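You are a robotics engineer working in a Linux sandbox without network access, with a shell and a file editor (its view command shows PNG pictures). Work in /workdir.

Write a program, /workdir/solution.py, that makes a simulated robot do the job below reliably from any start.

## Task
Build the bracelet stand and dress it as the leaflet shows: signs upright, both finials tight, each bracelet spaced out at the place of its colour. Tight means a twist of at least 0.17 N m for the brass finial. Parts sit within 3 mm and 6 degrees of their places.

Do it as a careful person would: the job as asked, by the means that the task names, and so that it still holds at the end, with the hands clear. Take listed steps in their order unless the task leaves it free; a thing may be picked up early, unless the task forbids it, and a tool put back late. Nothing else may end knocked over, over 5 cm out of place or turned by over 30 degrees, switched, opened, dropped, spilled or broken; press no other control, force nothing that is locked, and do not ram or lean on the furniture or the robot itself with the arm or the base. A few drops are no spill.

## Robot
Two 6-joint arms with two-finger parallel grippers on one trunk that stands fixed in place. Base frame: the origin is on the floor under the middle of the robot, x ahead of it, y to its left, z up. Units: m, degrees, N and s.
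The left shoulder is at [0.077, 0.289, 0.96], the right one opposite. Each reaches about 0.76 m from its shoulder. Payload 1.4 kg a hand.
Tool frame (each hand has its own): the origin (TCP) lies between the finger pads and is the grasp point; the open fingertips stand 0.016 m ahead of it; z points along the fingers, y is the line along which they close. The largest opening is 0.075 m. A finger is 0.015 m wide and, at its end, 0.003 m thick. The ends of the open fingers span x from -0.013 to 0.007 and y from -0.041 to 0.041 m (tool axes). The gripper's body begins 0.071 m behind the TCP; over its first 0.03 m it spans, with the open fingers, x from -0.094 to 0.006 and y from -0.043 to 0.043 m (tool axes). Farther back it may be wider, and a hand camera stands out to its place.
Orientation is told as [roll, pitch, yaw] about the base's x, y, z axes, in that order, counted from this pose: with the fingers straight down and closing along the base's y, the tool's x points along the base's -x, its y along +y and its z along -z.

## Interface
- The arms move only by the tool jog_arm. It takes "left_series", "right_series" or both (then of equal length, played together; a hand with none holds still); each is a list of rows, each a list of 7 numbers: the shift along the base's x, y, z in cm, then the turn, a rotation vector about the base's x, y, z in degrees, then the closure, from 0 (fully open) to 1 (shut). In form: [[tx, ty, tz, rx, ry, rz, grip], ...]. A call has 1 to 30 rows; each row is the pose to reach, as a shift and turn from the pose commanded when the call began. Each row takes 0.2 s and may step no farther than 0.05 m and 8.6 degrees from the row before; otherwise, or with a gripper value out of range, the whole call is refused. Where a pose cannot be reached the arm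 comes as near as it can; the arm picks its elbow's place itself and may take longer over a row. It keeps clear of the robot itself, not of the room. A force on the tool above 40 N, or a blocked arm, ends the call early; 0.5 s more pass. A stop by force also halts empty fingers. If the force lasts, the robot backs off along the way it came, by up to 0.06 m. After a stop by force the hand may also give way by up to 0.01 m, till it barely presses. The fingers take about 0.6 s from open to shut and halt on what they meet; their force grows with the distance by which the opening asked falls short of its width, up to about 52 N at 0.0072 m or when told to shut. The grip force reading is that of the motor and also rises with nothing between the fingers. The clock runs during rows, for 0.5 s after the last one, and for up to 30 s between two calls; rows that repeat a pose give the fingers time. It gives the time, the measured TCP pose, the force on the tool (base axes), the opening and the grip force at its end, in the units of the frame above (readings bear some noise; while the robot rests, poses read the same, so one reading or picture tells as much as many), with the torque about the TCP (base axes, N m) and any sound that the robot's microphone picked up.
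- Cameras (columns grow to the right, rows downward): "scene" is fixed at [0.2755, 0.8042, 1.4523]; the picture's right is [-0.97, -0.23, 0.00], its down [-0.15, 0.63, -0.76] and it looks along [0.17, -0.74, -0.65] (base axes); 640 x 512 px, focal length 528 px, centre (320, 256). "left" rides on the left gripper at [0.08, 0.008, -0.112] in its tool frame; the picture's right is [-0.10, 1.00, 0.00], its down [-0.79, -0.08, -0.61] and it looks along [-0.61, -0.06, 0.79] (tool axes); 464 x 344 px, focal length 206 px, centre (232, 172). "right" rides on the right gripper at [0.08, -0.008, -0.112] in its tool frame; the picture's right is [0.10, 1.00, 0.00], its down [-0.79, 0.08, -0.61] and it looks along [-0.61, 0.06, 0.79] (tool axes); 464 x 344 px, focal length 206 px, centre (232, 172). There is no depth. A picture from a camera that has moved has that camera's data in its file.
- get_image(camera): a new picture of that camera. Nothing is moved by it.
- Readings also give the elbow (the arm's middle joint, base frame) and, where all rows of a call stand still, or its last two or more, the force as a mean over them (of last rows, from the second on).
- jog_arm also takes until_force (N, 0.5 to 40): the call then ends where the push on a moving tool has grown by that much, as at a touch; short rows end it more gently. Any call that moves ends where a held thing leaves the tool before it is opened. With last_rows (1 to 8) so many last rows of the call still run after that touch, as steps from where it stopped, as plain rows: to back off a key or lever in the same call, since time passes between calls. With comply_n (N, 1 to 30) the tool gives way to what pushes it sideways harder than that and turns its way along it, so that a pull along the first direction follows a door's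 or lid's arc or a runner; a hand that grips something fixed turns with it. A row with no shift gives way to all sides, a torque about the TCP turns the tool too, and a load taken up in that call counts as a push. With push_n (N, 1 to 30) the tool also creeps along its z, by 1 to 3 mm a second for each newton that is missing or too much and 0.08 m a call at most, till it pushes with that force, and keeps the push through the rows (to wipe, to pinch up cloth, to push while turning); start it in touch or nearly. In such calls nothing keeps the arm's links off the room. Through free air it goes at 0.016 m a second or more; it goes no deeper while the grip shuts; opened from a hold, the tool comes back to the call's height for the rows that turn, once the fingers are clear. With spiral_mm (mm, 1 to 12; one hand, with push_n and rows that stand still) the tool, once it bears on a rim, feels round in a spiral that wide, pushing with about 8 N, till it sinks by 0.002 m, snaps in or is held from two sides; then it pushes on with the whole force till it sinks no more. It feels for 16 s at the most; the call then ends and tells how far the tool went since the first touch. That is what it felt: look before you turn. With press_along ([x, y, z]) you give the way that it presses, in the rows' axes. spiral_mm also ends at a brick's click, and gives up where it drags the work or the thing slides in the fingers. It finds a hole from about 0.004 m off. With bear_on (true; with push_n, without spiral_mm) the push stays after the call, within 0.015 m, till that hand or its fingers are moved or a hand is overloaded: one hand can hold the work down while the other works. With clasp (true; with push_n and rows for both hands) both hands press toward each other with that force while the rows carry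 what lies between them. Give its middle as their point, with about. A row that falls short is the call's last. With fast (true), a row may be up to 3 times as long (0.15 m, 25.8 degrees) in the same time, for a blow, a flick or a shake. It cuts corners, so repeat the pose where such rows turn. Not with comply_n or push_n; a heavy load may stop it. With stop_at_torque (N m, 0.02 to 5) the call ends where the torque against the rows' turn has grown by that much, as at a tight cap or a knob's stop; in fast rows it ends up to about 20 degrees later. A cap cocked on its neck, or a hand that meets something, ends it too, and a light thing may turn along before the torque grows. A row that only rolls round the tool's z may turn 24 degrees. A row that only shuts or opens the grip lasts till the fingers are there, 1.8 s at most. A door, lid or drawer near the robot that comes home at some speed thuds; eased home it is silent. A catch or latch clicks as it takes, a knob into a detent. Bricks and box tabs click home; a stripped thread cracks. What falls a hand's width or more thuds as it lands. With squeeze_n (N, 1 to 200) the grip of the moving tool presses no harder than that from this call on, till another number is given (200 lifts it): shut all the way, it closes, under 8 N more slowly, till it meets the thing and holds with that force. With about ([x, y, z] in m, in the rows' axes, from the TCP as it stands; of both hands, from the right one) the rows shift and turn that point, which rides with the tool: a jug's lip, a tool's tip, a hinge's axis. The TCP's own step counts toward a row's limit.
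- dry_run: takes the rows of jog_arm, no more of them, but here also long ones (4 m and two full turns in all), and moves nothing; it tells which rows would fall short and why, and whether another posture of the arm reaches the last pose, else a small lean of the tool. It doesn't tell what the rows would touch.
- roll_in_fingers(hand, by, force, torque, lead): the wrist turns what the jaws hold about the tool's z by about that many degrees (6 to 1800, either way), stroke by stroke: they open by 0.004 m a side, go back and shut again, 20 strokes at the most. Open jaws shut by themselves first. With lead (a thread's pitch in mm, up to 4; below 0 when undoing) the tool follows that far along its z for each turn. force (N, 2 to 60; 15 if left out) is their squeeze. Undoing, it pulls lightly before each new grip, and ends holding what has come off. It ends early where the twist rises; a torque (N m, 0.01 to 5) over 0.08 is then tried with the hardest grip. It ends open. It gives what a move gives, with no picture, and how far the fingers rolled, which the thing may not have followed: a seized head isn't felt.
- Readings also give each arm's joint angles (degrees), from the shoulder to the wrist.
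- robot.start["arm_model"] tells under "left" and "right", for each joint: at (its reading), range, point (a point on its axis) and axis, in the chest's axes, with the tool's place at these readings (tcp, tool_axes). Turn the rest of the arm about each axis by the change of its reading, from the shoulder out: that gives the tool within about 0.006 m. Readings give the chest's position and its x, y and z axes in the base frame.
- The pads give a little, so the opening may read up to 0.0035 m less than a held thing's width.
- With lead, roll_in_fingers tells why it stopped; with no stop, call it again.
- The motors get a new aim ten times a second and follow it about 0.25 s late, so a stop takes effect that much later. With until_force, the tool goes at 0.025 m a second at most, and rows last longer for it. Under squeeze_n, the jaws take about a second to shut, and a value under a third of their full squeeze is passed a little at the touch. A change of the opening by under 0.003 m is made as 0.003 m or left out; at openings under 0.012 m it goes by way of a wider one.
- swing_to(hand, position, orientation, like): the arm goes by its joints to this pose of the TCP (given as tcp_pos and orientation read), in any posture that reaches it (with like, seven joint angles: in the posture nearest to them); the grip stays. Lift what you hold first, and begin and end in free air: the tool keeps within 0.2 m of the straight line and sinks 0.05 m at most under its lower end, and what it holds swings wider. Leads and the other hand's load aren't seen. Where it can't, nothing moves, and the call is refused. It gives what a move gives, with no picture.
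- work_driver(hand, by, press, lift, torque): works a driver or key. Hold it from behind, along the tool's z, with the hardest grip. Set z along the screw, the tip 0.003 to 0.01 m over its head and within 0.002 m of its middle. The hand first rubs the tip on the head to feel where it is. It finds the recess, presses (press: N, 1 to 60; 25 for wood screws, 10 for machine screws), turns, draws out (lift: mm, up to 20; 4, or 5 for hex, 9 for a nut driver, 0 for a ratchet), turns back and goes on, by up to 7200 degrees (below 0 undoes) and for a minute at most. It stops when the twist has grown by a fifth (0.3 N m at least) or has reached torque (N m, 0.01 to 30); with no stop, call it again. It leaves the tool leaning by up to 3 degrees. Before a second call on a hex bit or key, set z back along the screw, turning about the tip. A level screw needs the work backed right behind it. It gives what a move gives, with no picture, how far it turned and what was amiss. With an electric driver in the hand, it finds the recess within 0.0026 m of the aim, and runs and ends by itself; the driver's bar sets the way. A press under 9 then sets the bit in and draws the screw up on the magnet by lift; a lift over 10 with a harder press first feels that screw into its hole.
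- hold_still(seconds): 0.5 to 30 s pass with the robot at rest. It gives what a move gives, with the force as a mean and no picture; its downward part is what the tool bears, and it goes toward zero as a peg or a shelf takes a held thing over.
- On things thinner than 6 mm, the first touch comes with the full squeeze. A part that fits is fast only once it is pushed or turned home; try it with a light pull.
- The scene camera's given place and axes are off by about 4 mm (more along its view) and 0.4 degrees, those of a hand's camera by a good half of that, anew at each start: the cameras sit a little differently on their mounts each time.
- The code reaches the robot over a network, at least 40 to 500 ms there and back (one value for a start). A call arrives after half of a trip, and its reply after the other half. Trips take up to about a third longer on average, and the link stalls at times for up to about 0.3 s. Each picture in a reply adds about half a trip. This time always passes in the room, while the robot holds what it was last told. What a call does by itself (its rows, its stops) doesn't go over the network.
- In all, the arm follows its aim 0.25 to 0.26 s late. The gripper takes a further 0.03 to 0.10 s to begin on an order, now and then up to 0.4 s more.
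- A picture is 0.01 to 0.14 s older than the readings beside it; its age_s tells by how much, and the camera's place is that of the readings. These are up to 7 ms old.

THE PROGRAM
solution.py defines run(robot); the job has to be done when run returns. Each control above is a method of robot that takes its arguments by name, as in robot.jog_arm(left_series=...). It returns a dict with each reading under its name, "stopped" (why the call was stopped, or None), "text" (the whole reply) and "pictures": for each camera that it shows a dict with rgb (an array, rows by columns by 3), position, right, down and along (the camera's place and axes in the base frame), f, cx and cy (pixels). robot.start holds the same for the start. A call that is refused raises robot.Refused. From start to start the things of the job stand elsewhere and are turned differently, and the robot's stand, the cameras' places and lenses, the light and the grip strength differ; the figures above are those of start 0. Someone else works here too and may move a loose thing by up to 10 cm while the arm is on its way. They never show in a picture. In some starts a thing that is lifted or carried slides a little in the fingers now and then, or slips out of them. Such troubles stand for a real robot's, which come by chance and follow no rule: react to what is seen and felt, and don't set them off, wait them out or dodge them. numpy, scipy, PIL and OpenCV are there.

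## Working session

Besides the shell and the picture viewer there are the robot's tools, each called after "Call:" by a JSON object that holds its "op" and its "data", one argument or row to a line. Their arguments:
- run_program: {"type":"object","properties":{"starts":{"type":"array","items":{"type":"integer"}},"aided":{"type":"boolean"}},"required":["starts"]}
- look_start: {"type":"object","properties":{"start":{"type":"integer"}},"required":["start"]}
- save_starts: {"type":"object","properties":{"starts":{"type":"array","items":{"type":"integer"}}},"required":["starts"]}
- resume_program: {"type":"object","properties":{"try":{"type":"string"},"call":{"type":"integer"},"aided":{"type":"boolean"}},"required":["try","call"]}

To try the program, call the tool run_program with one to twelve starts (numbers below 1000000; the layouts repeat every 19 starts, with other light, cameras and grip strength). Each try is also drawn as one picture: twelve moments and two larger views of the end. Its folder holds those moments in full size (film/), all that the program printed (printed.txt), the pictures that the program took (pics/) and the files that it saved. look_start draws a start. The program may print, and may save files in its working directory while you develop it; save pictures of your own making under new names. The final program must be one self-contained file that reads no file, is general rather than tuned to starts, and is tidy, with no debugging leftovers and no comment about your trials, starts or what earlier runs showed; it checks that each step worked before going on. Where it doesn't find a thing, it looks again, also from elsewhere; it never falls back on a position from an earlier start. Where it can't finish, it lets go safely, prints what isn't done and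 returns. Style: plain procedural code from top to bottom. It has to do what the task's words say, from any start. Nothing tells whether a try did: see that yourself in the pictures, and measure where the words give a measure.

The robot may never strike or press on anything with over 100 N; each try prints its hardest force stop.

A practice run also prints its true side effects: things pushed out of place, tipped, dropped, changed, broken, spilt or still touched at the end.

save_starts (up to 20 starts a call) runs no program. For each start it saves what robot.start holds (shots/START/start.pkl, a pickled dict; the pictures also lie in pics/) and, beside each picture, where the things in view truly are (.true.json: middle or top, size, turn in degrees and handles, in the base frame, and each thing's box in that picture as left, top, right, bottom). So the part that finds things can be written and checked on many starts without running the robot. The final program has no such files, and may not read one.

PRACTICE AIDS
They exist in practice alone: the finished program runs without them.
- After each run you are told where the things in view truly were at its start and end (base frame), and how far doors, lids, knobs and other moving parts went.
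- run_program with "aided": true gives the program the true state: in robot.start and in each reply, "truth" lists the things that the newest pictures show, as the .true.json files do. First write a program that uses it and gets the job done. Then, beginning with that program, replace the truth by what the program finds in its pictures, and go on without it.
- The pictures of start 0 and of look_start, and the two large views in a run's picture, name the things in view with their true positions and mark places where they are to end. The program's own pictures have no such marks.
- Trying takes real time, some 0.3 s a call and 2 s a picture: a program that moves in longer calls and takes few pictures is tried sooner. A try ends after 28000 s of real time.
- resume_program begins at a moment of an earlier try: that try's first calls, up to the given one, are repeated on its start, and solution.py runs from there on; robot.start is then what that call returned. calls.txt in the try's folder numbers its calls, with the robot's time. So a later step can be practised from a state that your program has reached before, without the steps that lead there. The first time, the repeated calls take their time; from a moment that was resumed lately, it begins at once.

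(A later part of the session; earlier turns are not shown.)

```bash
cd /workdir/dev; cat src/p7_look.py src/p8_plan.py
```

```text
# ---------------------------------------------------------------- looking round

# Tool poses of the left hand (mirrored for the right) from which the whole table is seen: x, y, z, heading, tilt, lean.
SURVEY = [(0.25, 0.52, 1.0, 0, 2, 0), (0.25, 0.28, 1.0, 0, 2, 0), (0.25, 0.05, 1.0, 0, 4, 0), (0.42, 0.07, 1.03, 0, 22, 0),
          (0.42, 0.32, 1.03, 0, 15, 0), (0.42, 0.55, 1.03, 0, 20, 0), (0.56, 0.42, 1.04, -15, 38, 0), (0.52, 0.2, 1.03, -75, 25, -20),
          (0.4, 0.2, 1.03, -90, 25, -10), (0.3, 0.15, 1.03, -50, 20, 0), (0.36, 0.0, 1.03, 20, 25, 20), (0.3, 0.12, 1.06, 0, 35, 0),
          (0.45, 0.3, 1.03, 70, 10, 20)]
# For each kind that is searched for: the merit that a find needs, and the names of its things.
STOCK = {"leaflet": (0.1, ["leaflet"]), "bar": (0.4, ["bar 1", "bar 2"]), "tall post": (0.35, ["tall post"]),
         "red sign": (0.4, ["red sign"]), "tray": (0.3, ["tray 1", "tray 2"]), "collar": (0.45, ["collar 1", "collar 2"]),
         "finial": (0.5, ["finial 1", "finial 2"]), "bracelet": (0.42, [f"bracelet {k}" for k in range(8)])}
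REST_POSE = (0.17, 0.52, 1.05, 55, 10, 0)
OUTLOOKS = np.array([downward(heading, tilt, lean) for heading in range(-135, 136, 15) for tilt in range(-15, 61, 15) for lean in (-25, 0, 25)])


def posture(hand, x, y, z, heading, tilt, lean):
    s = SIDE[hand]
    return inverse(hand, moved(downward(s * heading, tilt, s * lean), [x, s * y, z]))


def make_way(robot, hand):
    """Send the other arm to its resting place."""
    rest = posture(OTHER[hand], *REST_POSE)
    if np.abs(ARMS[OTHER[hand]]["q"] - rest).max() > 5:
        travel(robot, OTHER[hand], rest)


def covers(*without):
    return [(thing["kind"], thing["pose"]) for name, thing in THINGS.items()
            if name not in without and thing["state"] not in ("held", "guessed")]


def look_at(robot, hand, point, distance, earlier=(), without=()):
    """A view of a point from about that far, from another side than the earlier views; None if there is no such place."""
    camera = camera_on(hand)
    sight = put(camera, [[0, -0.35 * distance, 0.94 * distance]])
    tools = moved(OUTLOOKS, point - put(OUTLOOKS, sight)[:, 0])
    q, eyes = joints_for(hand, tools), (tools @ camera)[:, :3, 3]
    sides = unit(eyes - point)
    cost = strain(q) + np.abs(q - ARMS[hand]["q"]).max(1) / 120 + 2 * (sides[:, 2] - 0.85) ** 2
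    for view in earlier:
        cost = cost + 3 * np.exp(-((sides - unit(view["eye"][:3, 3] - point)) ** 2).sum(1) / 0.25)
    unseen = [name for name, thing in THINGS.items() if name in without or thing["state"] == "guessed"]
    for k in np.argsort(cost)[:min(120, np.isfinite(cost).sum())]:
        line = np.linspace(eyes[k], point + 0.05 * sides[k], 20)
        if load_room(hand, q[k]) > 0.025 and room_round(line, 0.0, unseen) > 0.008:
            make_way(robot, hand)
            travel(robot, hand, q[k])
            picture = snap(robot, hand)
            return view_of(picture, eye_of(picture), covers(*without))
    return None


def circle(robot, hand, point, distance, count, without=()):
    """Views of a point from several sides."""
    views = []
    for _ in range(count):
        views += filter(None, [look_at(robot, hand, point, distance, views, without)])
    return views


def nearer_hand(point):
    return "left" if point[1] > 0 else "right"


def survey(robot, hand):
    """Picture the table from high up with one hand and learn its arm's errors. Gives the pictures and the base's pose."""
    make_way(robot, hand)
    grip(robot, hand, FULL_OPEN)
    pictures = []
    for place in SURVEY[::5]:
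        travel(robot, hand, posture(hand, *place))
        pictures.append(snap(robot, hand))
    fit_mount(hand, pictures)
    grip(robot, hand, 0.0)
    for place in SURVEY[::-1]:
        travel(robot, hand, posture(hand, *place))
        pictures.append(snap(robot, hand))
    base = rough_errors(hand, pictures)
    if base is not None:
        pictures += [view["picture"] for view in circle(robot, hand, base[:3, 3], 0.41, 4)]
        base = first_calibration(hand, pictures)
    if base is None:
        raise RuntimeError(f"the {hand} camera didn't show the base clearly")
    return pictures, base


def enter(name, kind, T, views, rest="upright", state="loose"):
    THINGS[name] = {"kind": kind, "pose": T, "rest": rest, "state": state}
    for view in views:
        cover(view, kind, T)


def missing(kind):
    return [name for name in STOCK[kind][1] if name not in THINGS]


def accept(kind, found, views, extra=0.0):
    """Enter the clearest of these finds as things that were missing. Tells whether there were any."""
    before = missing(kind)
    for merit, rest, T in sorted(found, key=lambda entry: -entry[0]):
        if missing(kind) and merit >= STOCK[kind][0] + extra and is_vacant(kind, T):
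            enter(missing(kind)[0], kind, T, views, rest)
    return missing(kind) != before


def gather(kind, views):
    if missing(kind):
        accept(kind, find(kind, views, ["upright"]), views)


def gather_bracelets(views):
    """Bracelets lie or stand on the table, or stand in the pockets of the trays."""
    if missing("bracelet"):
        accept("bracelet", find("bracelet", views, ["upright", "lying"], 12), views, 0.1)
    gather("tray", views)
    pockets = [THINGS[name]["pose"] @ shift(x=x / 1000, z=0.03) for name in STOCK["tray"][1] if name in THINGS for x in POCKET_X]
    while missing("bracelet") and pockets:
        found = try_poses("bracelet", "upright", np.array(pockets), np.zeros(len(pockets)), views, len(pockets))
        if not accept("bracelet", found, views):
            break


def gather_signs(views):
    """The red sign is the easiest to see; the others stand in the rack's other slots."""
    gather("red sign", views)
    if "red sign" in THINGS and "rack" not in THINGS:
        red = THINGS["red sign"]["pose"]
        red = THINGS["red sign"]["pose"] = red @ spin(z=180 * (red[0, 0] < 0))
        slots = [red @ shift(x=0.04 * k) for k in range(-2, 3)]
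        fits = {kind: [settle_on(kind, T, best_views(views, T), [1.5, 1.5, 0.5, 0, 0, 1]) for T in slots] for kind in ("cream sign", "black sign")}
        orders = [(i, j) for i in range(5) for j in range(5) if len({i, j, 2}) == 3 and np.ptp([i, j, 2]) == 2]
        i, j = max(orders, key=lambda order: fits["cream sign"][order[0]][1] + fits["black sign"][order[1]][1])
        enter("cream sign", "cream sign", fits["cream sign"][i][0], views)
        enter("black sign", "black sign", fits["black sign"][j][0], views)
        enter("rack", "rack", slots[(i + j + 2) // 3] @ shift(z=-0.022), views, state="fixed")


def gather_posts(views):
    """The tall post is the easier to see; the short one stands next to it in the holder."""
    gather("tall post", views)
    if "tall post" in THINGS and "holder" not in THINGS:
        tall = THINGS["tall post"]["pose"]
        poses = np.array([tall @ spin(z=yaw) @ shift(y=0.06) for yaw in range(0, 360, 3)])
        T = poses[np.argmax(sum(likeness("short post", poses, best_views(views, tall @ shift(z=0.06), 12))))]
        THINGS["tall post"]["pose"] = T @ shift(y=-0.06)
        enter("short post", "short post", T, views)
        enter("holder", "holder", T @ shift(y=-0.03, z=0.009), views, state="fixed")


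def gather_tall(views):
    gather("leaflet", views)
    gather("bar", views)
    gather_posts(views)
    if "leaflet" in THINGS and "holder" in THINGS:
        THINGS["unknown"]["kind"] = "low clutter"


def take_stock(views):
    """Find in the views all that isn't known yet. Gives the names of what is still missing."""
    gather_tall(views)
    gather_signs(views)
    gather_bracelets(views)
    gather("collar", views)
    gather("finial", views)
    for kind, rest in (("bracelet", "lying"), ("finial", "upright"), ("collar", "upright"), ("bracelet", "upright")):
        if missing(kind):
            spots = odd_spots(views)[:60 // len(yaws_for(kind, rest)) + 6]
            accept(kind, [entry for spot in spots for entry in search(kind, views, [rest], spot, 0.045)], views, 0.05)
    gather("tray", views)
    return [name for kind in STOCK for name in missing(kind)]


def start_afresh(pictures, base):
    """Forget all but the table and the base. Gives the pictures' views."""
    for name in list(THINGS)[1:]:
        del THINGS[name]
    THINGS["unknown"] = {"kind": "high clutter", "pose": shift(z=TABLE_Z), "state": "guessed"}
    views = [view_of(picture, eye_of(picture), covers()) for picture in pictures]
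    if views:
        find_table(chart(views, (0.1, -0.8), (1.0, 0.8)))
        enter("base", "base", base, views)
    return views


def name_bracelets(views):
    """Give each bracelet the name of its colour."""
    rings = [THINGS.pop(name) for name in STOCK["bracelet"][1]]
    shares = [hues_of(ring["pose"], views) for ring in rings]
    for k, colour in zip(*linear_sum_assignment([list(share.values()) for share in shares], maximize=True)):
        THINGS[list(shares[k])[colour] + " bracelet"] = rings[k]


def look_round(robot):
    """Learn the arms' errors and where everything is: first from high up, then from nearer."""
    start_afresh([], None)
    (left, seen_left), (right, seen_right) = survey(robot, "left"), survey(robot, "right")
    pictures, base = left + right, blend(seen_left, seen_right, [0.5])[0]
    for hand, seen in zip(SIDE, (seen_left, seen_right)):
        ARMS[hand]["errors"][1, :2] += 1000 * (base - seen)[:2, 3]
    if (base := calibrate(pictures, base, (("base", 7), ("base", 4)))) is not None:
        gather_tall(start_afresh(pictures, base))
        for hand in ("right", "left"):
            spots = [[TABLE[0, 0] + x, SIDE[hand] * y, TABLE_Z] for x, y in ((0.1, 0.2), (0.1, 0.33), (0.1, 0.46), (0.36, 0.45), (0.42, 0.27))]
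            views = circle(robot, hand, base[:3, 3], 0.23, 6, ["base"]) + [look_at(robot, hand, np.array(spot), 0.27) for spot in spots]
            pictures += [view["picture"] for view in views if view]
        base = calibrate(pictures, base)
    if base is None:
        raise RuntimeError("the pictures don't agree on where the base is")
    views, visited = start_afresh(pictures, base), [np.zeros(3)]
    for _ in range(4):
        if not (unseen := take_stock(views)):
            del THINGS["unknown"]
            name_bracelets(views)
            return views
        for spot in [spot for spot in odd_spots(views) if np.linalg.norm(spot - visited, axis=1).min() > 0.04][:3]:
            visited.append(spot)
            views += circle(robot, nearer_hand(spot), spot, 0.24, 3)
    raise RuntimeError("not found: " + ", ".join(unseen))


# ---------------------------------------------------------------- choosing grasps

PAD = np.array([[-0.002, 0, 0.007]])
UP = np.array([0.0, 0.0, 1.0])
TILTS = range(-30, 51, 10)


def pinches(frame, x, low, tilts, width, cost=0.0):
    """Grasps from above in a frame of the thing, with the pads at x and the fingertips down to that height (mm)."""
    grasps = []
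    for tilt in tilts:
        tool = downward(0, tilt)
        place = [x / 1000 - put(tool, PAD)[0, 0], 0, low / 1000 - put(tool, FINGER_POINTS[:24, :3])[:, 2].min()]
        grasps.append((frame @ moved(tool, place), width / 1000, cost + 0.3 * (tilt / 50) ** 2))
    return grasps


def turns(axis, step):
    return pose(rot(np.arange(0, 360, step)[:, None] * AXES[axis]))


SIGN_GRASPS = pinches(spin(), 0, 11, TILTS, 54) + pinches(spin(z=180), 0, 11, TILTS, 54)
# For each kind: the grasps (tool pose on the thing, width, cost) by which it is fitted, those by which it is only shifted,
# the turns that leave it alike, and the squeeze (N).
HANDLING = {
    **{sign: (SIGN_GRASPS, [], turns(2, 360), 200) for sign in SLOT_Y},
    **{post: (pinches(spin(), 0, SHAFT[post] - 18, TILTS, 20), [], turns(2, 90), 200) for post in SHAFT},
    "collar": (pinches(spin(), 0, -3.3, TILTS, 40) + pinches(spin(), -12, -3.3, (45, 50), 40), [], turns(2, 90), 200),
    "bar": (pinches(spin(), 0, -6, TILTS, 46),
            [grasp for roll in (-40, -20, 0, 20, 40) for x in (-70, -34, 34, 70)
             for grasp in pinches(spin(x=roll), x, -10, (0, 25, 45), 44, abs(x) / 30)], turns(2, 180), 200),
    "finial": (pinches(spin(), 0, -9, TILTS, 24), [], turns(2, 15), 200),
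    "bracelet": (pinches(spin(), 0, -8, TILTS, 65) + pinches(spin(y=90), 0, -8.3, (-35, -30, 0, 20, 35, 45, 50), 65),
                 [grasp for yaw in (90, -90) for grasp in pinches(shift(z=0.0305) @ spin(z=yaw), 0, -7, (-20, 0, 20), 19.5, 1)],
                 np.vstack([turns(0, 15), spin(z=180) @ turns(0, 15)]), 20),
}
HOLDERS = ["rack", "holder", "tray 1", "tray 2"]
LIFT = 0.04 * UP


def grasps_of(name, fitting=False):
    """The grasps of a thing by (hand, number); all, or only those by which it is fitted."""
    grasps = sum(HANDLING[THINGS[name]["kind"]][:2 - fitting], [])
    return {(hand, g): grasp for hand in SIDE for g, grasp in enumerate(grasps)}


def line(poses, step, count):
    """For each pose, poses along a straight way that begins there."""
    return moved(poses[..., None, :, :], np.linspace(0, 1, count)[:, None] * np.asarray(step)[..., None, :])


def stations(name, P, grasps, out=LIFT, spare=0.02, close=HOLDERS):
    """Those of the grasps by which a thing can be held at a pose and moved free by the shift out, and with which the hand
    can come or go with the fingers open by the spare width. Gives for each its cost, the thing's pose,
    the empty hand's shift and the grasp."""
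    thing, alike, best = THINGS[name], HANDLING[THINGS[name]["kind"]][2], {}
    close, count = [name, "table", *close], int(np.linalg.norm(out) / 0.02) + 2
    THINGS[name] = {**thing, "pose": P, "state": "loose"}
    for (hand, g), (hold, width, price) in grasps.items():
        poses, opening = P @ alike, min(width + spare, FULL_OPEN)
        poses = poses[np.isfinite(strain(joints_for(hand, poses @ hold))) & ((poses @ hold)[:, 2, 2] < -0.2)]
        if len(poses):
            poses = poses[arm_room(hand, joints_for(hand, poses @ hold), opening, (), close) > 0.003]
        if not len(poses):
            continue
        T = poses @ hold
        backs = 0.07 * np.stack([-T[:, :3, 2], unit(UP - T[:, :3, 2]), np.broadcast_to(UP, (len(T), 3))], 1)
        carried, empty = joints_for(hand, line(T, out, count)), joints_for(hand, line(T[:, None], backs, 5))
        costs = strain(carried).max(-1)[:, None] + 0.3 * strain(empty).max(-1) + price
        k, b = np.unravel_index(np.argsort(costs, None)[:min(12, np.isfinite(costs).sum())], costs.shape)
        room = np.minimum(arm_room(hand, carried[k], width, [name], close).min(-1), arm_room(hand, empty[k, b], opening, (), close).min(-1))
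        totals = costs[k, b] + np.maximum(0.02 - room, 0) * 60
        if (room > 0.003).any():
            pick = np.argmin(np.where(room > 0.003, totals, np.inf))
            best[hand, g] = (totals[pick], poses[k[pick]], backs[k[pick], b[pick]], (hold, width, price))
    THINGS[name] = thing
    return best


def cheapest(first, second):
    """The (hand, grasp) that serves best at two stations, and its cost."""
    return min([(key, first[key][0] + second[key][0]) for key in first if key in second], key=lambda entry: entry[1], default=(None, np.inf))


def usable(found):
    return {key: station[3] for key, station in found.items()}


def free_spots(name, keep_clear):
    """Poses on the table with much room round a thing, within easy reach and off the plan rows that the base will pass."""
    kind, spots = THINGS[name]["kind"], []
    x, y = np.meshgrid(np.arange(TABLE[0, 0] + 0.03, 0.6, 0.025), np.arange(-0.6, 0.61, 0.025))
    places = np.c_[x.ravel(), y.ravel(), np.full(x.size, TABLE_Z)]
    reach = np.hypot(places[:, 0] - shoulder("left")[0], np.abs(places[:, 1]) - shoulder("left")[1])
    for rest in {"bracelet": ["upright", "lying"], **dict.fromkeys([*SHAFT, *SLOT_Y], ["lying"])}.get(kind, ["upright"]):
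        rolls = (kind, rest) == ("bracelet", "upright")
        for yaw in np.arange(0, RESTS[kind][rest][1], 22.5):
            poses = moved(spin(z=yaw) @ RESTS[kind][rest][0], places)
            points = put(poses, SHAPES[kind]["edges"][:40, :3])
            room = np.minimum(room_round(points, 0.0, [name, "table"]), sweep_room(keep_clear, points.reshape(-1, 3)).reshape(len(poses), -1).min(1))
            costs = 100 * (0.04 - room) + 12 * np.abs(reach - 0.36) + 2 * np.linalg.norm(places - THINGS[name]["pose"][:3, 3], axis=1) + rolls
            free = (room > 0.012) & on_table(points, 0.02 + 0.04 * rolls).all(1) & (reach > 0.22)
            spots += zip(costs[free], [rest] * free.sum(), poses[free])
    return [spot[1:] for spot in sorted(spots, key=lambda spot: spot[0])]


def plan_parking(name, picks, wanted, keep_clear):
    """A spot where a thing can be put with one of the grasps that pick it up, and be taken with one of the wanted ones.
    Gives the (hand, grasp), the station at that spot and the way it then lies, or None."""
    plans, tried = [], []
    for rest, P in free_spots(name, keep_clear):
        if len(plans) < 4 and len(tried) < 150 and not any(gap(P, other)[0] < 0.06 and gap(P, other)[1] < 10 for other in tried):
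            tried.append(P)
            if (takes := stations(name, P, usable(wanted))) and (puts := stations(name, P, usable(picks))):
                key, cost = cheapest(picks, puts)
                plans.append((cost + cheapest(takes, wanted)[1] + len(plans) / 4, key, puts[key], rest))
    return min(plans, key=lambda plan: plan[0])[1:] if plans else None


# ---------------------------------------------------------------- the stand as the leaflet shows it

SOCKET_DEPTH, SLOT_DEPTH, SAG = 22, 22, 7.3
POSTS = list(SOCKET_X)
# Bracelets in the leaflet's order: the post whose bar they hang on, and how far to the left of it (mm).
BRACELETS = {"yellow": ("short post", -45), "teal": ("short post", 45), "purple": ("short post", -90), "orange": ("short post", 90),
             "white": ("tall post", -45), "red": ("tall post", 45), "blue": ("tall post", -90), "green": ("tall post", 90)}


def leaflet_steps():
    """The leaflet's steps, one for each part: the kind or name that is fitted, the kind that takes it, its pose on the base,
    how deep it goes in or on, and the shift (in the base's axes) that takes it well off."""
    top = {post: SHAFT[post] - SOCKET_DEPTH for post in POSTS}
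    rows = [(sign, "base", [SLOT_X, SLOT_Y[sign], 27 - SLOT_DEPTH], 0, SLOT_DEPTH, 12 * UP) for sign in ("black sign", "red sign", "cream sign")]
    rows += [(post, "base", [SOCKET_X[post], 0, -SOCKET_DEPTH], 0, SOCKET_DEPTH, 12 * UP) for post in POSTS[::-1]]
    rows += [("collar", post, [SOCKET_X[post], 0, 4.5], 0, top[post], (TENON + STUD + 10) * UP) for post in POSTS[::-1]]
    rows += [("bar", post, [SOCKET_X[post], 0, top[post] + HUB / 2], 90, TENON, (STUD + 10) * UP) for post in POSTS]
    rows += [("finial", "bar", [SOCKET_X[post], 0, top[post] + HUB + 11], 0, TENON + STUD - HUB, 10 * UP) for post in POSTS]
    rows += [(colour + " bracelet", "bar", [SOCKET_X[post], y, top[post] + HUB / 2], 90, 0, (np.sign(y) * 150 - y) * AXES[1])
             for colour, (post, y) in BRACELETS.items()]
    return [{"part": part, "family": part.split()[-1], "mate": mate, "place": moved(spin(z=yaw), np.array(place) / 1000),
             "depth": depth / 1000, "out": (depth * UP + clear) / 1000} for part, mate, place, yaw, depth, clear in rows]
```

```bash
cd /workdir/dev; cat src/p9_carry.py src/pa_base.py
```

```text
# ---------------------------------------------------------------- picking up and carrying

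DOWNWARD = np.array([0.0, 0, -1, 0, 0, 0])


def holding():
    return next((hand for hand, arm in ARMS.items() if arm["held"]), None)


def held_pose(hand):
    return tool_of(hand) @ ARMS[hand]["hold"]


def carry(robot, hand, P, pace=0.012):
    glide(robot, hand, P @ inv(ARMS[hand]["hold"]), pace)


def press(robot, hand, poses, wrenches, point=(0, 0, 0)):
    """Lead the held thing through poses while a point of it bears with these forces and torques."""
    postures = joints_for(hand, poses @ inv(ARMS[hand]["hold"]))
    if not np.isfinite(postures).all():
        raise RuntimeError(f"out of the {hand} arm's reach")
    follow(robot, hand, postures, np.array([bearing(hand, q, wrench, put(P, [point])[0]) for q, wrench, P in zip(postures, wrenches, poses)]))


def relax(robot, hand):
    """Stop pressing."""
    q = ARMS[hand]["q"]
    play(robot, hand, np.linspace(ARMS[hand]["aim"], q + lead(hand, q, 0), 4)[1:])


def sink(robot, hand, P, force):
    """Lead the held thing straight down to a pose and press it there. Gives how high (m) above that it stays."""
    start = held_pose(hand)
    parts = np.r_[eased(gap(start, P)[0], 0, 0.006), 1, 1]
    press(robot, hand, blend(start, P, parts), force * np.clip(3 * parts - 2, 0.3, 1)[:, None] * DOWNWARD)
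    dbg("sunk", off(held_pose(hand), P))
    return (held_pose(hand) - P)[2, 3]


def glance(robot, hand, *without):
    """A view from where the hand is, in which what it holds covers its part."""
    picture, arm = snap(robot, hand), ARMS[hand]
    load = [(THINGS[arm["held"]]["kind"], held_pose(hand))] if arm["held"] and arm["held"] not in without else []
    return view_of(picture, eye_of(picture), covers(*without) + load)


def see_hold(hand, picture):
    """Check how the held thing sits in the fingers, and note it if it has slid. Tells whether it has."""
    arm, view = ARMS[hand], view_of(picture, camera_on(hand))
    kind = THINGS[arm["held"]]["kind"]
    seen, merit = track(kind, arm["hold"], [view], [2, 0.3, 2, 0.4, 3, 1], pose(p=PAD[0]))
    before = closeness(kind, arm["hold"], [view])
    dbg("hold", off(seen, arm["hold"]), merit, before, arm["width"])
    if merit > before + 0.15:
        arm["hold"] = seen
    return False


def take(robot, name, hand, station):
    """Pick a thing up. Tells whether that worked; if not, the thing counts as lost."""
    _, P, back, (G, width, _) = station
    thing, arm, opening = THINGS[name], ARMS[hand], min(width + 0.02, FULL_OPEN)
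    dbg("take", name, hand, P[:3, 3], "tool z", (P @ G)[:3, 2])
    make_way(robot, hand)
    grip(robot, hand, opening)
    travel(robot, hand, joints_for(hand, moved(P @ G, back)))
    for part in (0.4, 0.0):
        seen, merit = track(thing["kind"], P, [glance(robot, hand, name)], [2.5, 2.5, 0.7, 0.3, 0.3, 3])
        dbg("seen", off(seen, P), merit)
        if merit < 0.3:
            break
        P = seen
        glide(robot, hand, moved(P @ G, part * back - 0.0015 * UP))
    else:
        dbg("at", err(hand, P @ G))
        grip(robot, hand, 0.0, HANDLING[thing["kind"]][3])
        dbg("width", arm["width"], width)
        if abs(arm["width"] - width) < 0.004:
            hold = pose(inv(G)[:3, :3], np.where([1, 0, 1], (inv(tool_of(hand)) @ P)[:3, 3], inv(G)[:3, 3]))
            arm["held"], arm["hold"], arm["grasp"], thing["state"] = name, hold, station[3], "held"
            glide(robot, hand, moved(tool_of(hand), LIFT))
            see_hold(hand, snap(robot, hand))
            return True
        grip(robot, hand, opening)
    glide(robot, hand, moved(P @ G, back))
    thing["state"] = "guessed"
    return False


def let_go(robot, hand, P, back, spare, state):
    """Open the fingers on a thing that is at this pose, and draw them back."""
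    arm = ARMS[hand]
    relax(robot, hand)
    THINGS[arm["held"]].update(pose=P, state=state)
    arm["held"] = None
    grip(robot, hand, arm["width"] + spare)
    glide(robot, hand, moved(tool_of(hand), back))


def park(robot, name, wanted, keep_clear):
    """Put a thing elsewhere on the table, so that one of the wanted grasps can take it."""
    holder = holding()
    picks = {(holder, 0): (0, None, None, ARMS[holder]["grasp"])} if holder else stations(name, THINGS[name]["pose"], grasps_of(name))
    if not (plan := plan_parking(name, picks, wanted, keep_clear)):
        raise RuntimeError("no spot to put the " + name)
    (hand, g), (_, P, back, _), rest = plan
    dbg("park", name, hand, g, rest, P[:2, 3])
    if holder or take(robot, name, hand, picks[hand, g]):
        travel(robot, hand, joints_for(hand, moved(P, LIFT) @ inv(ARMS[hand]["hold"])))
        carry(robot, hand, moved(P, -0.003 * UP), 0.006)
        dbg("down", off(held_pose(hand), P))
        THINGS[name]["rest"] = rest
        let_go(robot, hand, moved(P, (held_pose(hand) - P)[:3, 3] * [1, 1, 0]), back, 0.02, "loose")


def find_again(robot, name):
    """Look for a thing that isn't where it was: round that place first, then all over the table."""
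    thing = THINGS[name]
    kind, centre = thing["kind"], np.r_[thing["pose"][:2, 3], TABLE_Z]
    views = circle(robot, nearer_hand(centre), centre, 0.3, 3)
    for everywhere in (False, True):
        for hand in SIDE if everywhere else ():
            make_way(robot, hand)
            for place in SURVEY:
                if load_room(hand, posture(hand, *place)) > 0.02:
                    travel(robot, hand, posture(hand, *place))
                    views.append(glance(robot, hand))
        found = find(kind, views, RESTS[kind]) if everywhere else search(kind, views, RESTS[kind], centre, 0.13)
        for merit, rest, T in sorted(found, key=lambda entry: -entry[0])[:3]:
            dbg("candidate", name, merit, rest, T[:3, 3])
            if merit > 0.25:
                near = circle(robot, nearer_hand(T[:3, 3]), T[:3, 3], 0.22, 2)
                T, merit = settle_on(kind, T, near + best_views(views, T, 2), [3, 3, 0, 0, 0, 3])
                dbg("   closer", merit, T[:3, 3])
                if merit > 0.42:
                    return thing.update(pose=T, rest=rest, state="loose")
    raise RuntimeError("the " + name + " is nowhere to be seen")


def take_note_of_losses(robot):
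    """Note a thing that has left the fingers, and look for all that is lost."""
    for hand, arm in ARMS.items():
        if arm["held"] and arm["width"] < arm["grasp"][1] - 0.005:
            THINGS[arm["held"]].update(pose=held_pose(hand), state="guessed")
            arm["held"] = None
    for name in [name for name, thing in THINGS.items() if thing["state"] == "guessed"]:
        find_again(robot, name)


# ---------------------------------------------------------------- sliding the base to face the robot

BASE_HALF = np.array([0.104, 0.102])
# The base is held by the wall between a socket and its rear or front face.
BASE_GRASPS = [grasp for x, width in ((90.25, 27.5), (-72.25, 63.5)) for yaw in (90, -90)
               for grasp in pinches(shift(x=x / 1000) @ spin(z=yaw), 0, -7, (-30, -15, 0, 15, 30), width)]
BASE_DRAG, BASE_GYRATION = 12.5, 0.066


def on_plan(rows):
    """Poses of the base for rows of x, y and yaw."""
    rows = np.asarray(rows, float)
    return pose(rot(rows[..., 2:] * UP), rows * [1, 1, 0] + (TABLE_Z + 0.028) * UP)


def plan_of(T):
    return np.r_[T[:2, 3], yaw_of(T)]


def slide_rows(corners, step):
    """Rows of x, y and yaw that pass through these corners, about a step apart."""
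    legs = [np.linspace(a, b, int(np.linalg.norm((b - a) * [1, 1, 0.002]) / step) + 2)[1:] for a, b in zip(corners, corners[1:])]
    return np.vstack([corners[0], *legs])


def sweep_room(rows, points):
    """The least distance of each point from the base on its way."""
    over = np.abs(put(inv(on_plan(rows)), points)[..., :2]) - BASE_HALF
    return (np.linalg.norm(np.maximum(over, 0), axis=-1) + np.minimum(over.max(-1), 0)).min(0)


def plan_slide():
    """A way for the base to a place near the robot, facing it: a shift, a turn and a shift.
    Gives its rows and the parts that lie in that way."""
    start = plan_of(THINGS["base"]["pose"])
    names = [name for name in THINGS if name not in ("base", "trunk")]
    outlines = [put(THINGS[name]["pose"], SHAPES[THINGS[name]["kind"]]["edges"][:, :3]) for name in names]
    outlines = [points[np.argsort(points[:, 2] > TABLE_Z + 0.05, kind="stable")[:80]] for points in outlines]
    firsts, points = np.cumsum([0] + [len(points) for points in outlines[:-1]]), np.vstack(outlines)
    kinds = np.array([THINGS[name]["kind"] for name in names])
    movable = np.isin(kinds, ["bar", "collar", "finial", "bracelet"])
    asked = np.minimum(np.minimum.reduceat(sweep_room([start], points), firsts) - 0.002, 0.012)
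    lack = lambda rows: np.maximum(asked - np.minimum.reduceat(sweep_room(rows, points), firsts), 0)
    price = lambda rows: np.where(movable, lack(rows) > 0.004, lack(rows) * np.where(kinds == "tray", 150, 400)).sum() + 0.01 * len(rows)
    goals = [np.array([x, y, 0]) for x in np.arange(max(TABLE[0, 0] + 0.112, 0.35), 0.43, 0.01) for y in np.arange(-0.06, 0.061, 0.01)]
    goal = min(goals, key=lambda goal: price([goal]) + 40 * max(goal[0] - 0.37, 0) + 300 * goal[1] ** 2 + np.hypot(*(goal - start)[:2]))
    pivots = [start[:2]] + [goal[:2] + [x, y] for x in np.arange(0, 0.15, 0.015) for y in np.arange(-0.06, 0.08, 0.015)]
    ways = [[start, np.r_[pivot, start[2]], np.r_[pivot, 0], goal] for pivot in pivots] if abs(start[2]) > 15 else [[start, goal]]
    rows = slide_rows(min(ways, key=lambda corners: price(slide_rows(corners, 0.025))), 0.005)
    dbg("slide", start, goal, {n: round(1000 * v) for n, v in zip(names, lack(rows)) if v > 0})
    return rows, [name for name, hit in zip(names, movable & (lack(rows) > 0.004)) if hit]


def best_stroke(rows):
    """The hand and grasp that take the base farthest along these rows, and for how many rows."""
    strokes = []
    for hand in SIDE:
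        for grasp in BASE_GRASPS:
            tools = on_plan(rows) @ grasp[0]
            q, above = joints_for(hand, tools), joints_for(hand, moved(tools, LIFT))
            costs = np.maximum(strain(q), strain(above))
            count = np.argmin(np.r_[costs < 1.5, False])
            count = np.argmin(np.r_[arm_room(hand, q[:count], grasp[1] + 0.016, ["base"]) > 0.008, False])
            if count > 1:
                strokes.append((count - 15 * (costs[:count].mean() + grasp[2]), hand, grasp, count))
    if not strokes:
        raise RuntimeError("no hold on the base")
    return max(strokes, key=lambda stroke: stroke[0])[1:]


def drag_wrenches(rows):
    """The force and torque that keep the base sliding along these rows."""
    twists = unit(np.gradient(rows, axis=0) * [1, 1, np.radians(BASE_GYRATION)]) * BASE_DRAG
    return twists @ np.array([[1, 0, 0, 0, 0, 0], [0, 1, 0, 0, 0, 0], [0, 0, 0, 0, 0, BASE_GYRATION]])


def see_base(robot, hand):
    """Fit the base anew from where the hand is."""
    T, merit = track("base", THINGS["base"]["pose"], [glance(robot, hand, "base")], [4, 4, 1, 0.3, 0.3, 2])
    dbg("base", (plan_of(T) - plan_of(THINGS["base"]["pose"])) * [1000, 1000, 1], round(merit, 2))
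    THINGS["base"]["pose"] = on_plan(plan_of(T))
    return T


def stroke_base(robot, rows):
    """Take the base by a wall and slide it along as many of these rows as one hand can."""
    hand, (G, width, _), count = best_stroke(rows)
    arm, base = ARMS[hand], THINGS["base"]
    make_way(robot, hand)
    grip(robot, hand, width + 0.016)
    travel(robot, hand, joints_for(hand, moved(base["pose"] @ G, LIFT)))
    B = see_base(robot, hand)
    glide(robot, hand, moved(B @ G, 0.012 * UP))
    glide(robot, hand, moved(B @ G, -0.002 * UP), 0.006)
    dbg("at", err(hand, B @ G), hand, width, count, len(rows))
    grip(robot, hand, 0.0)
    dbg("width", arm["width"])
    arm["held"], arm["hold"], base["state"] = "base", inv(tool_of(hand)) @ B, "held"
    path = rows[:count] + (plan_of(B) - rows[0]) * [1, 1, 0] * np.linspace(1, 0, count)[:, None]
    level = B @ inv(on_plan(plan_of(B)))
    for part in np.array_split(np.arange(count), count // 12 + 1):
        press(robot, hand, level @ on_plan(path[part]), drag_wrenches(path)[part] + 2 * DOWNWARD)
        dbg("lag", off(held_pose(hand), level @ on_plan(path[part[-1]])))
    let_go(robot, hand, on_plan(plan_of(held_pose(hand))), LIFT, 0.014, "loose")
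    see_base(robot, hand)


def face_base(robot):
    """Bring the base near and turn its front to the robot, after clearing its way."""
    for _ in range(8):
        rows, in_the_way = plan_slide()
        if len(rows) < 5:
            return
        for name in in_the_way:
            park(robot, name, {key: (0, None, None, grasp) for key, grasp in grasps_of(name, True).items()}, rows[::4])
        stroke_base(robot, rows)
    raise RuntimeError("the base didn't slide into place")
```

```bash
cd /workdir/dev; cat src/pb_fit.py src/pc_screw.py src/pd_job.py hooks.py ex16.py ex18.py mk.py
```

```text
# ---------------------------------------------------------------- fitting parts together

# How a kind goes in: the corner that leads (mm), and along x and y: the tilt toward it, how far aside of its mate it comes down (mm)
# and the force (N) with which it then slides up to it. The last two are negative where the held part has the hole.
ENTRIES = {"sign": ((2, 27, -27), (14, 8), (1.2, 2.5, 0), (1.1, 1.4, 0)), "post": ((10, 10, 0), (8, 8), (3.5, 3.5, 0), (1, 1, 0)),
           "collar": ((11, 11, -4.5), (9, 9), (-2, -2, 0), (-1.2, -1.2, 0)), "bar": ((7.5, 7.5, -23), (8, 8), (-2.5, -2.5, 0), (-1.4, -1.4, 0))}
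WAYS = np.array([[1, 1, 0], [1, -1, 0], [-1, 1, 0], [-1, -1, 0]])
# A post leans in its socket by this share of its height before it resists.
POST_PLAY = 0.045
# The entry in stages: rows; shares of the way aside and of the mate's play; height (mm); shares of both tilts; shares of both
# sideways forces; and the downward force (N).
ENTRY_STAGES = [(0, 1, 0.5, 4, 1, 1, 0, 0, 0), (4, 1, 0.5, -3, 1, 1, 0, 0, 0), (2, 1, 0.5, -3, 1, 1, 0, 0, 2.5),
                (4, -0.3, -1, -3, 1, 1, 1.2, 1.2, 2.5), (2, -0.3, -1, -4, 1, 1, 1.2, 1.2, 2.5),
                (5, -0.3, -1, -4, 0, 1, 1, 1.8, 2), (1, -0.3, -1, -4, 0, 1, 1, 1.8, 2),
                (6, -0.3, -1, -5, 0, 0, 0.7, 1.3, 2.5), (3, 0, -0.3, -6, 0, 0, 0.2, 0.3, 3.5)]


def stages(*keys):
    """Values, one a row, that go evenly from each key (rows, values...) to the next."""
    keys = np.array(keys, float)
    return np.stack([np.interp(np.arange(1, keys[:, 0].sum() + 1), np.cumsum(keys[:, 0]), column) for column in keys[:, 1:].T], -1)


def entry_poses(entry, mouth, way):
    """Poses of a part about the mouth of its place, row by row, the forces on its leading corner, and that corner."""
    corner, (along, across), aside, force, play = entry
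    rows, corner = stages(*ENTRY_STAGES), (way + UP) * corner / 1000
    places = rows[:, 2:3] * UP + (rows[:, 1:2] * play - rows[:, :1] * aside) * way
    tilts = pose(rot(rows[:, [4, 3, 3]] * [-way[1] * across, way[0] * along, 0]))
    forces = (rows[:, [5, 6, 6]] * force * way) @ mouth[:3, :3].T - rows[:, 7:] * UP
    return mouth @ pose(p=corner + places / 1000) @ tilts @ pose(p=-corner), forces, corner


def best_ways(hand, entry, mouth, mate):
    """The corners toward which the held part can be tilted, first the one with the most room."""
    costs = []
    for way in WAYS:
        poses = entry_poses(entry, mouth, way)[0][::3]
        q = joints_for(hand, poses @ inv(ARMS[hand]["hold"]))
        room = min(arm_room(hand, q, ARMS[hand]["width"], [mate] * (mate in POSTS)).min(), thing_room(THINGS[ARMS[hand]["held"]]["kind"], poses, [mate]).min())
        costs.append(strain(q).max() + 100 * max(0.015 - room, 0) if room > 0 else np.inf)
    dbg("ways", np.array(costs))
    return [WAYS[k] for k in np.argsort(costs) if np.isfinite(costs[k])]


def catch(robot, hand, entry, mouth, way):
    """Dip one corner into its mate, slide up to it and straighten, first one way and then the other.
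    Gives how deep (m) the part then is."""
    poses, forces, corner = entry_poses(entry, mouth, way)
    carry(robot, hand, poses[0], 0.008)
    dbg("catch", way[:2], (put(inv(mouth) @ held_pose(hand), [corner])[0] - corner) * 1000)
    for part in np.split(np.arange(len(poses)), [6, 12, 18]):
        press(robot, hand, poses[part], np.c_[forces, 0 * forces][part], corner)
        reached = put(inv(mouth) @ held_pose(hand), [corner])[0] - corner
        dbg("   ..", reached * 1000, turn_of(inv(mouth) @ held_pose(hand)))
        if (reached * way * np.sign(entry[3])).max() > 0.007 + entry[4] / 1000:
            return 0.0
    return -reached[2]


def entry_for(step, mate):
    return *ENTRIES[step["family"]], POST_PLAY * (SHAFT[mate] + TENON * (step["family"] == "bar")) if mate in POSTS else 0


def anchor(robot, hand, mate):
    """The pose that takes a part of the stand from where it is noted to where this hand's camera sees it.
    The base stands in for a part that is hidden."""
    view, thing, base = glance(robot, hand, mate, "base"), THINGS[mate], THINGS["base"]["pose"]
    see_hold(hand, view["picture"])
    seen, share, _, _ = refine("base", base, [view], [3, 3, 2, 0.5, 0.5, 1], 5)
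    offset = seen @ inv(base) if share > 0.6 else np.eye(4)
    dbg("base", off(offset @ thing["pose"], thing["pose"]), share)
    if mate != "base":
        seen, merit = track(thing["kind"], offset @ thing["pose"], [view], [2, 2, 1, 1, 1, 1.5])
        dbg("mate", off(seen @ shift(z=SHAFT.get(mate, 0) / 1000), thing["pose"] @ shift(z=SHAFT.get(mate, 0) / 1000)), merit)
        offset = seen @ inv(thing["pose"]) if merit > 0.4 else offset
    return offset


def insert(robot, hand, P, step, mate):
    """Set a sign or post into the base, or a collar or bar over its post. Tells whether it went home."""
    entry, hover = entry_for(step, mate), held_pose(hand)
    for attempt in range(4):
        goal = anchor(robot, hand, mate) @ P
        mouth = goal @ shift(z=step["depth"])
        if not (ways := best_ways(hand, entry, mouth, mate)):
            return False
        way = ways[attempt % len(ways)]
        if mate in POSTS:
            carry(robot, hand, mouth @ shift(z=0.004), 0.008)
        if catch(robot, hand, entry, mouth, way) > 0.006 and sink(robot, hand, goal, 5) < 0.003:
            return True
        relax(robot, hand)
        carry(robot, hand, moved(held_pose(hand), (mouth - held_pose(hand))[2, 3] * UP + 0.008 * UP), 0.006)
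        carry(robot, hand, hover)
    return False


def thread(robot, hand, P, step, mate):
    """Pass a bracelet over the end of its bar, along to its place, and down onto the bar."""
    carry(robot, hand, moved(anchor(robot, hand, mate) @ P, THINGS["base"]["pose"][:3, :3] @ step["out"]), 0.008)
    carry(robot, hand, anchor(robot, hand, mate) @ P, 0.008)
    goal = anchor(robot, hand, mate) @ P
    carry(robot, hand, moved(goal, -(SAG + 1) / 1000 * UP), 0.004)
    dbg("hung", off(held_pose(hand), goal))
    return True


# ---------------------------------------------------------------- screwing a finial on

def about_stud(goal, height, yaws):
    """Poses of a finial that stands so high above its place, at these turns."""
    return moved(goal @ pose(rot(np.asarray(yaws, float)[:, None] * UP)), height * UP)


def stroke_of(hand, goal):
    """The longest run of turns, clockwise from above, through which the hand can follow a finial."""
    yaws = np.arange(180, -181, -5)
    q = joints_for(hand, about_stud(goal, 0.008, yaws) @ inv(ARMS[hand]["hold"]))
    fine = strain(q) < 1.1
    fine[fine] = arm_room(hand, q[fine], 0.04, (), built()) > 0.003
    run = max(np.split(np.arange(len(yaws)), np.nonzero(~fine)[0]), key=len)
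    return yaws[run[fine[run]]]


def turn_on_stud(robot, hand, goal, height, yaw, force=0.0):
    """Turn the hand about the stud to that yaw, bearing down with that force."""
    now = yaw_of(inv(goal) @ held_pose(hand))
    yaws = now + (yaw - now) * np.r_[np.linspace(0, 1, int(abs(yaw - now) / 6.5) + 3)[1:]]
    press(robot, hand, about_stud(goal, height, yaws), np.tile(force * DOWNWARD, (len(yaws), 1)), (0, 0, -0.011))
    return (held_pose(hand) - goal)[2, 3]


def screw_on(robot, hand, P, step, mate):
    raise KeyError


# ---------------------------------------------------------------- the job

def built():
    return ["base"] + [name for name, thing in THINGS.items() if thing["state"] == "placed"]


def spare_for(step):
    return 0.007 if step["family"] == "sign" else 0.016


def stations_on_stand(name, step, grasps):
    base = THINGS["base"]["pose"]
    return stations(name, base @ step["place"], grasps, base[:3, :3] @ step["out"], spare_for(step), built())


def fetch(robot, step):
    """Pick up a part for this step with a grasp that also serves at its place, or make such a grasp possible."""
    names = [name for name, thing in THINGS.items() if step["part"] in (name, thing["kind"]) and thing["state"] == "loose"]
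    wanted = stations_on_stand(names[0], step, grasps_of(names[0], True))
    if not wanted:
        raise RuntimeError("no hand can put the " + step["part"] + " in its place")
    picks = {name: stations(name, THINGS[name]["pose"], usable(wanted)) for name in names}
    name = min(names, key=lambda name: cheapest(picks[name], wanted)[1])
    if key := cheapest(picks[name], wanted)[0]:
        take(robot, name, key[0], picks[name][key])
    else:
        park(robot, name, wanted, [plan_of(THINGS["base"]["pose"])])


def deliver(robot, hand, step):
    """Take the held part to its place and fit it, or put it down if it is held amiss. Tells whether it was fitted."""
    arm, name, base = ARMS[hand], ARMS[hand]["held"], THINGS["base"]["pose"]
    if not (found := stations_on_stand(name, step, {(hand, 0): arm["grasp"]})):
        park(robot, name, stations_on_stand(name, step, grasps_of(name, True)), [plan_of(base)])
        return False
    _, P, back, _ = found[hand, 0]
    mate = min((other for other in built() if THINGS[other]["kind"] == step["mate"]), key=lambda other: gap(THINGS[other]["pose"], P)[0])
    travel(robot, hand, joints_for(hand, moved(P, base[:3, :3] @ step["out"]) @ inv(arm["hold"])))
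    dbg("MARK", "hover " + step["part"], hand, P, back)
    if not {"bracelet": thread, "finial": screw_on}.get(step["family"], insert)(robot, hand, P, step, mate):
        return False
    let_go(robot, hand, P, back, spare_for(step), "placed")
    return True


def mount(robot, step):
    """Do one step of the leaflet, with further tries after any mishap."""
    for _ in range(10):
        try:
            take_note_of_losses(robot)
            if not holding():
                fetch(robot, step)
            if holding() and deliver(robot, holding(), step):
                return
        except (RuntimeError, robot.Refused) as trouble:
            print(f"{step['part']}: {trouble}")
    raise RuntimeError("the " + step["part"] + " didn't go into its place")

# ---- dev hooks
import pickle,time as _time,traceback
np.set_printoptions(precision=2,suppress=True,linewidth=200)
LOG={'shots':[],'calls':[],'marks':[]}; TRUTH={}
def spy(robot):
    class Spy:
        Refused=robot.Refused; start=robot.start
        def get_image(self,camera):
            r=robot.get_image(camera=camera); p=dict(r['pictures'][camera]); p['cam']=camera
            if camera in ARMS:
                a=ARMS[camera]; p.update(w=a['width'],way=np.copy(a['way']),held=a.get('held'),hold=a.get('hold'),things={n:dict(t) for n,t in THINGS.items()},arm={k:a[k] for k in('errors','mount','cast') if k in a})
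            p['truth']=r.get('truth'); p['call']=len(LOG['calls']); TRUTH['now']=r.get('truth'); LOG['shots'].append(p); LOG['calls'].append(('pic',camera)); return r
        def __getattr__(self,n):
            def f(**k):
                r=getattr(robot,n)(**k); LOG['calls'].append((n,{a:b for a,b in k.items() if 'series' not in a},{a:b for a,b in r.items() if a not in('pictures','truth')},k.get('left_series',k.get('right_series')),{h:np.copy(ARMS[h].get('aim')) for h in SIDE})); TRUTH['reply']=r; return r
            return f
    return Spy()
def dump():
    pickle.dump(LOG,open('log.pkl','wb'))
def begin(robot):
    for arm in ARMS.values(): arm.update(grip=0.0,held=None)
    note(robot.start)
    for hand in SIDE: swing(robot,hand,posture(hand,*SURVEY[0]))
def err(hand,T):
    D=tool_of(hand); return np.r_[(D-T)[:3,3]*1000,turn_of(D@inv(T))]
import copy; cv2.setNumThreads(1)
def state():
    return copy.deepcopy({'things':THINGS,'table':TABLE,'arms':ARMS})
def mark(name):
    LOG['marks'].append((name,len(LOG['calls']),state()))
def restore(st,robot):
    THINGS.clear(); THINGS.update(st['things']); TABLE[:]=st['table']
    for h in SIDE: ARMS[h].clear(); ARMS[h].update(st['arms'][h])
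    note(robot.start) if 'left_tcp_pos' in robot.start else None

def resume(robot,s=None,file=None):
    st=pickle.load(open(file,'rb')) if file else pickle.load(open('/workdir/dev/worlds.pkl','rb'))[s][2]
    restore(st,robot)
def wrench(hand):
    r=TRUTH['reply']; return np.r_[r[hand+'_wrist_force'],r[hand+'_torque']]
def off(A,B): return np.r_[(A-B)[:3,3]*1000,turn_of(A@inv(B))]
def fmt(x):
    if isinstance(x,np.ndarray): return '['+' '.join(('%.1f' if np.abs(x).max(initial=0)>1 or x.size>3 else '%.3f')%v for v in x.ravel())+']'
    return '%.4g'%x if isinstance(x,(float,np.floating)) else str(x)
def dbg(*a):
    if a[0]=='MARK': LOG['marks'].append((a[1],len(LOG['calls']),state(),a[2:])); print('  @',a[1],len(LOG['calls']))
    else: print(' ',*map(fmt,a))
def tr(robot,h,*keys):
    for t in robot.get_image(camera=h).get('truth') or []:
        if any(k in t['name'] for k in keys) and np.hypot(*(np.array(t['centre'])-THINGS['base']['pose'][:3,3])[:2])<.17: print('   T',t['name'],t['centre'],t['yaw'],t['tilt'])
def flatten():
    for n,t in THINGS.items():
        if t['kind'] in('collar','finial') and t['state']=='loose': t['pose'][2,3]=TABLE_Z+RESTS[t['kind']]['upright'][0][2,3]
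def from_mark(robot):
    st=pickle.load(open('/tmp/mark.pkl','rb')); restore(st[2],robot); return st[3] if len(st)>3 else None
def run(robot):
    robot=spy(robot); from_mark(robot)
    try:
        for i,step in list(enumerate(leaflet_steps()))[len(built())-1:]:
            print('step',i,step['part']); mount(robot,step); dbg('MARK','placed %d'%i)
    except Exception: traceback.print_exc(limit=-2)
    dump()
def run(robot):
    robot=spy(robot); hand,P,back=from_mark(robot); step=leaflet_steps()[len(built())-1]; arm=ARMS[hand]
    for n,t in THINGS.items():
        if t['kind']=='bar': t['pose']=moved(t['pose'],.002*UP)
    P=moved(P,.002*UP); mate=min((o for o in built() if THINGS[o]['kind']=='bar'),key=lambda o:gap(THINGS[o]['pose'],P)[0])
    def show(*a): print(*a,fmt(off(held_pose(hand),goal)),fmt(wrench(hand)[:3]),'%.3f'%wrench(hand)[5],TRUTH['reply'].get('sound') or '',arm['width'])
    try:
        goal=anchor(robot,hand,mate)@P; yaws=stroke_of(hand,goal); print(yaws[[0,-1]])
        turn_on_stud(robot,hand,goal,.02,yaws[0]); goal=anchor(robot,hand,mate)@P
        carry(robot,hand,about_stud(goal,.013,yaws[:1])[0],.006); show('above')
        turn_on_stud(robot,hand,goal,.008,yaws[0],2); show('touch')
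        z=turn_on_stud(robot,hand,goal,.008,yaws[-1],2); show('first')
        for k in range(24):
            relax(robot,hand); grip(robot,hand,.038); z=max(z,0)
            turn_on_stud(robot,hand,goal,z+.002,yaws[0]); grip(robot,hand,0,7); show('grip')
            z0=(held_pose(hand)-goal)[2,3]
            z1=turn_on_stud(robot,hand,goal,z0-.0007,yaws[-1]); show('   turned %.1f'%((z1-z0)*1000)); z-=.0006
            dbg('MARK','stroke',hand,goal,yaws)
            robot.get_image(camera=hand)
    except Exception: traceback.print_exc(limit=-2)
    dump()
"""mk.py RUN[:START] [mark index]: list marks, or copy one to /tmp/mark.pkl and tell the call to resume at"""
import sys,glob,pickle
r=sys.argv[1].split(':'); d=glob.glob('/workdir/runs/%03d_start%s'%(int(r[0]),r[1] if len(r)>1 else '*'))[0]; L=pickle.load(open(d+'/log.pkl','rb'))
last=int(open(d+'/calls.txt').read().strip().split('\n')[-1].split()[0].rstrip('.:')); first=last-len(L['calls'])
if len(sys.argv)<3: print([(i,m[0],first+m[1]) for i,m in enumerate(L['marks'])])
else: m=L['marks'][int(sys.argv[2])]; pickle.dump(m,open('/tmp/mark.pkl','wb')); print(d.split('/')[-1],m[0],'call',first+m[1])
```

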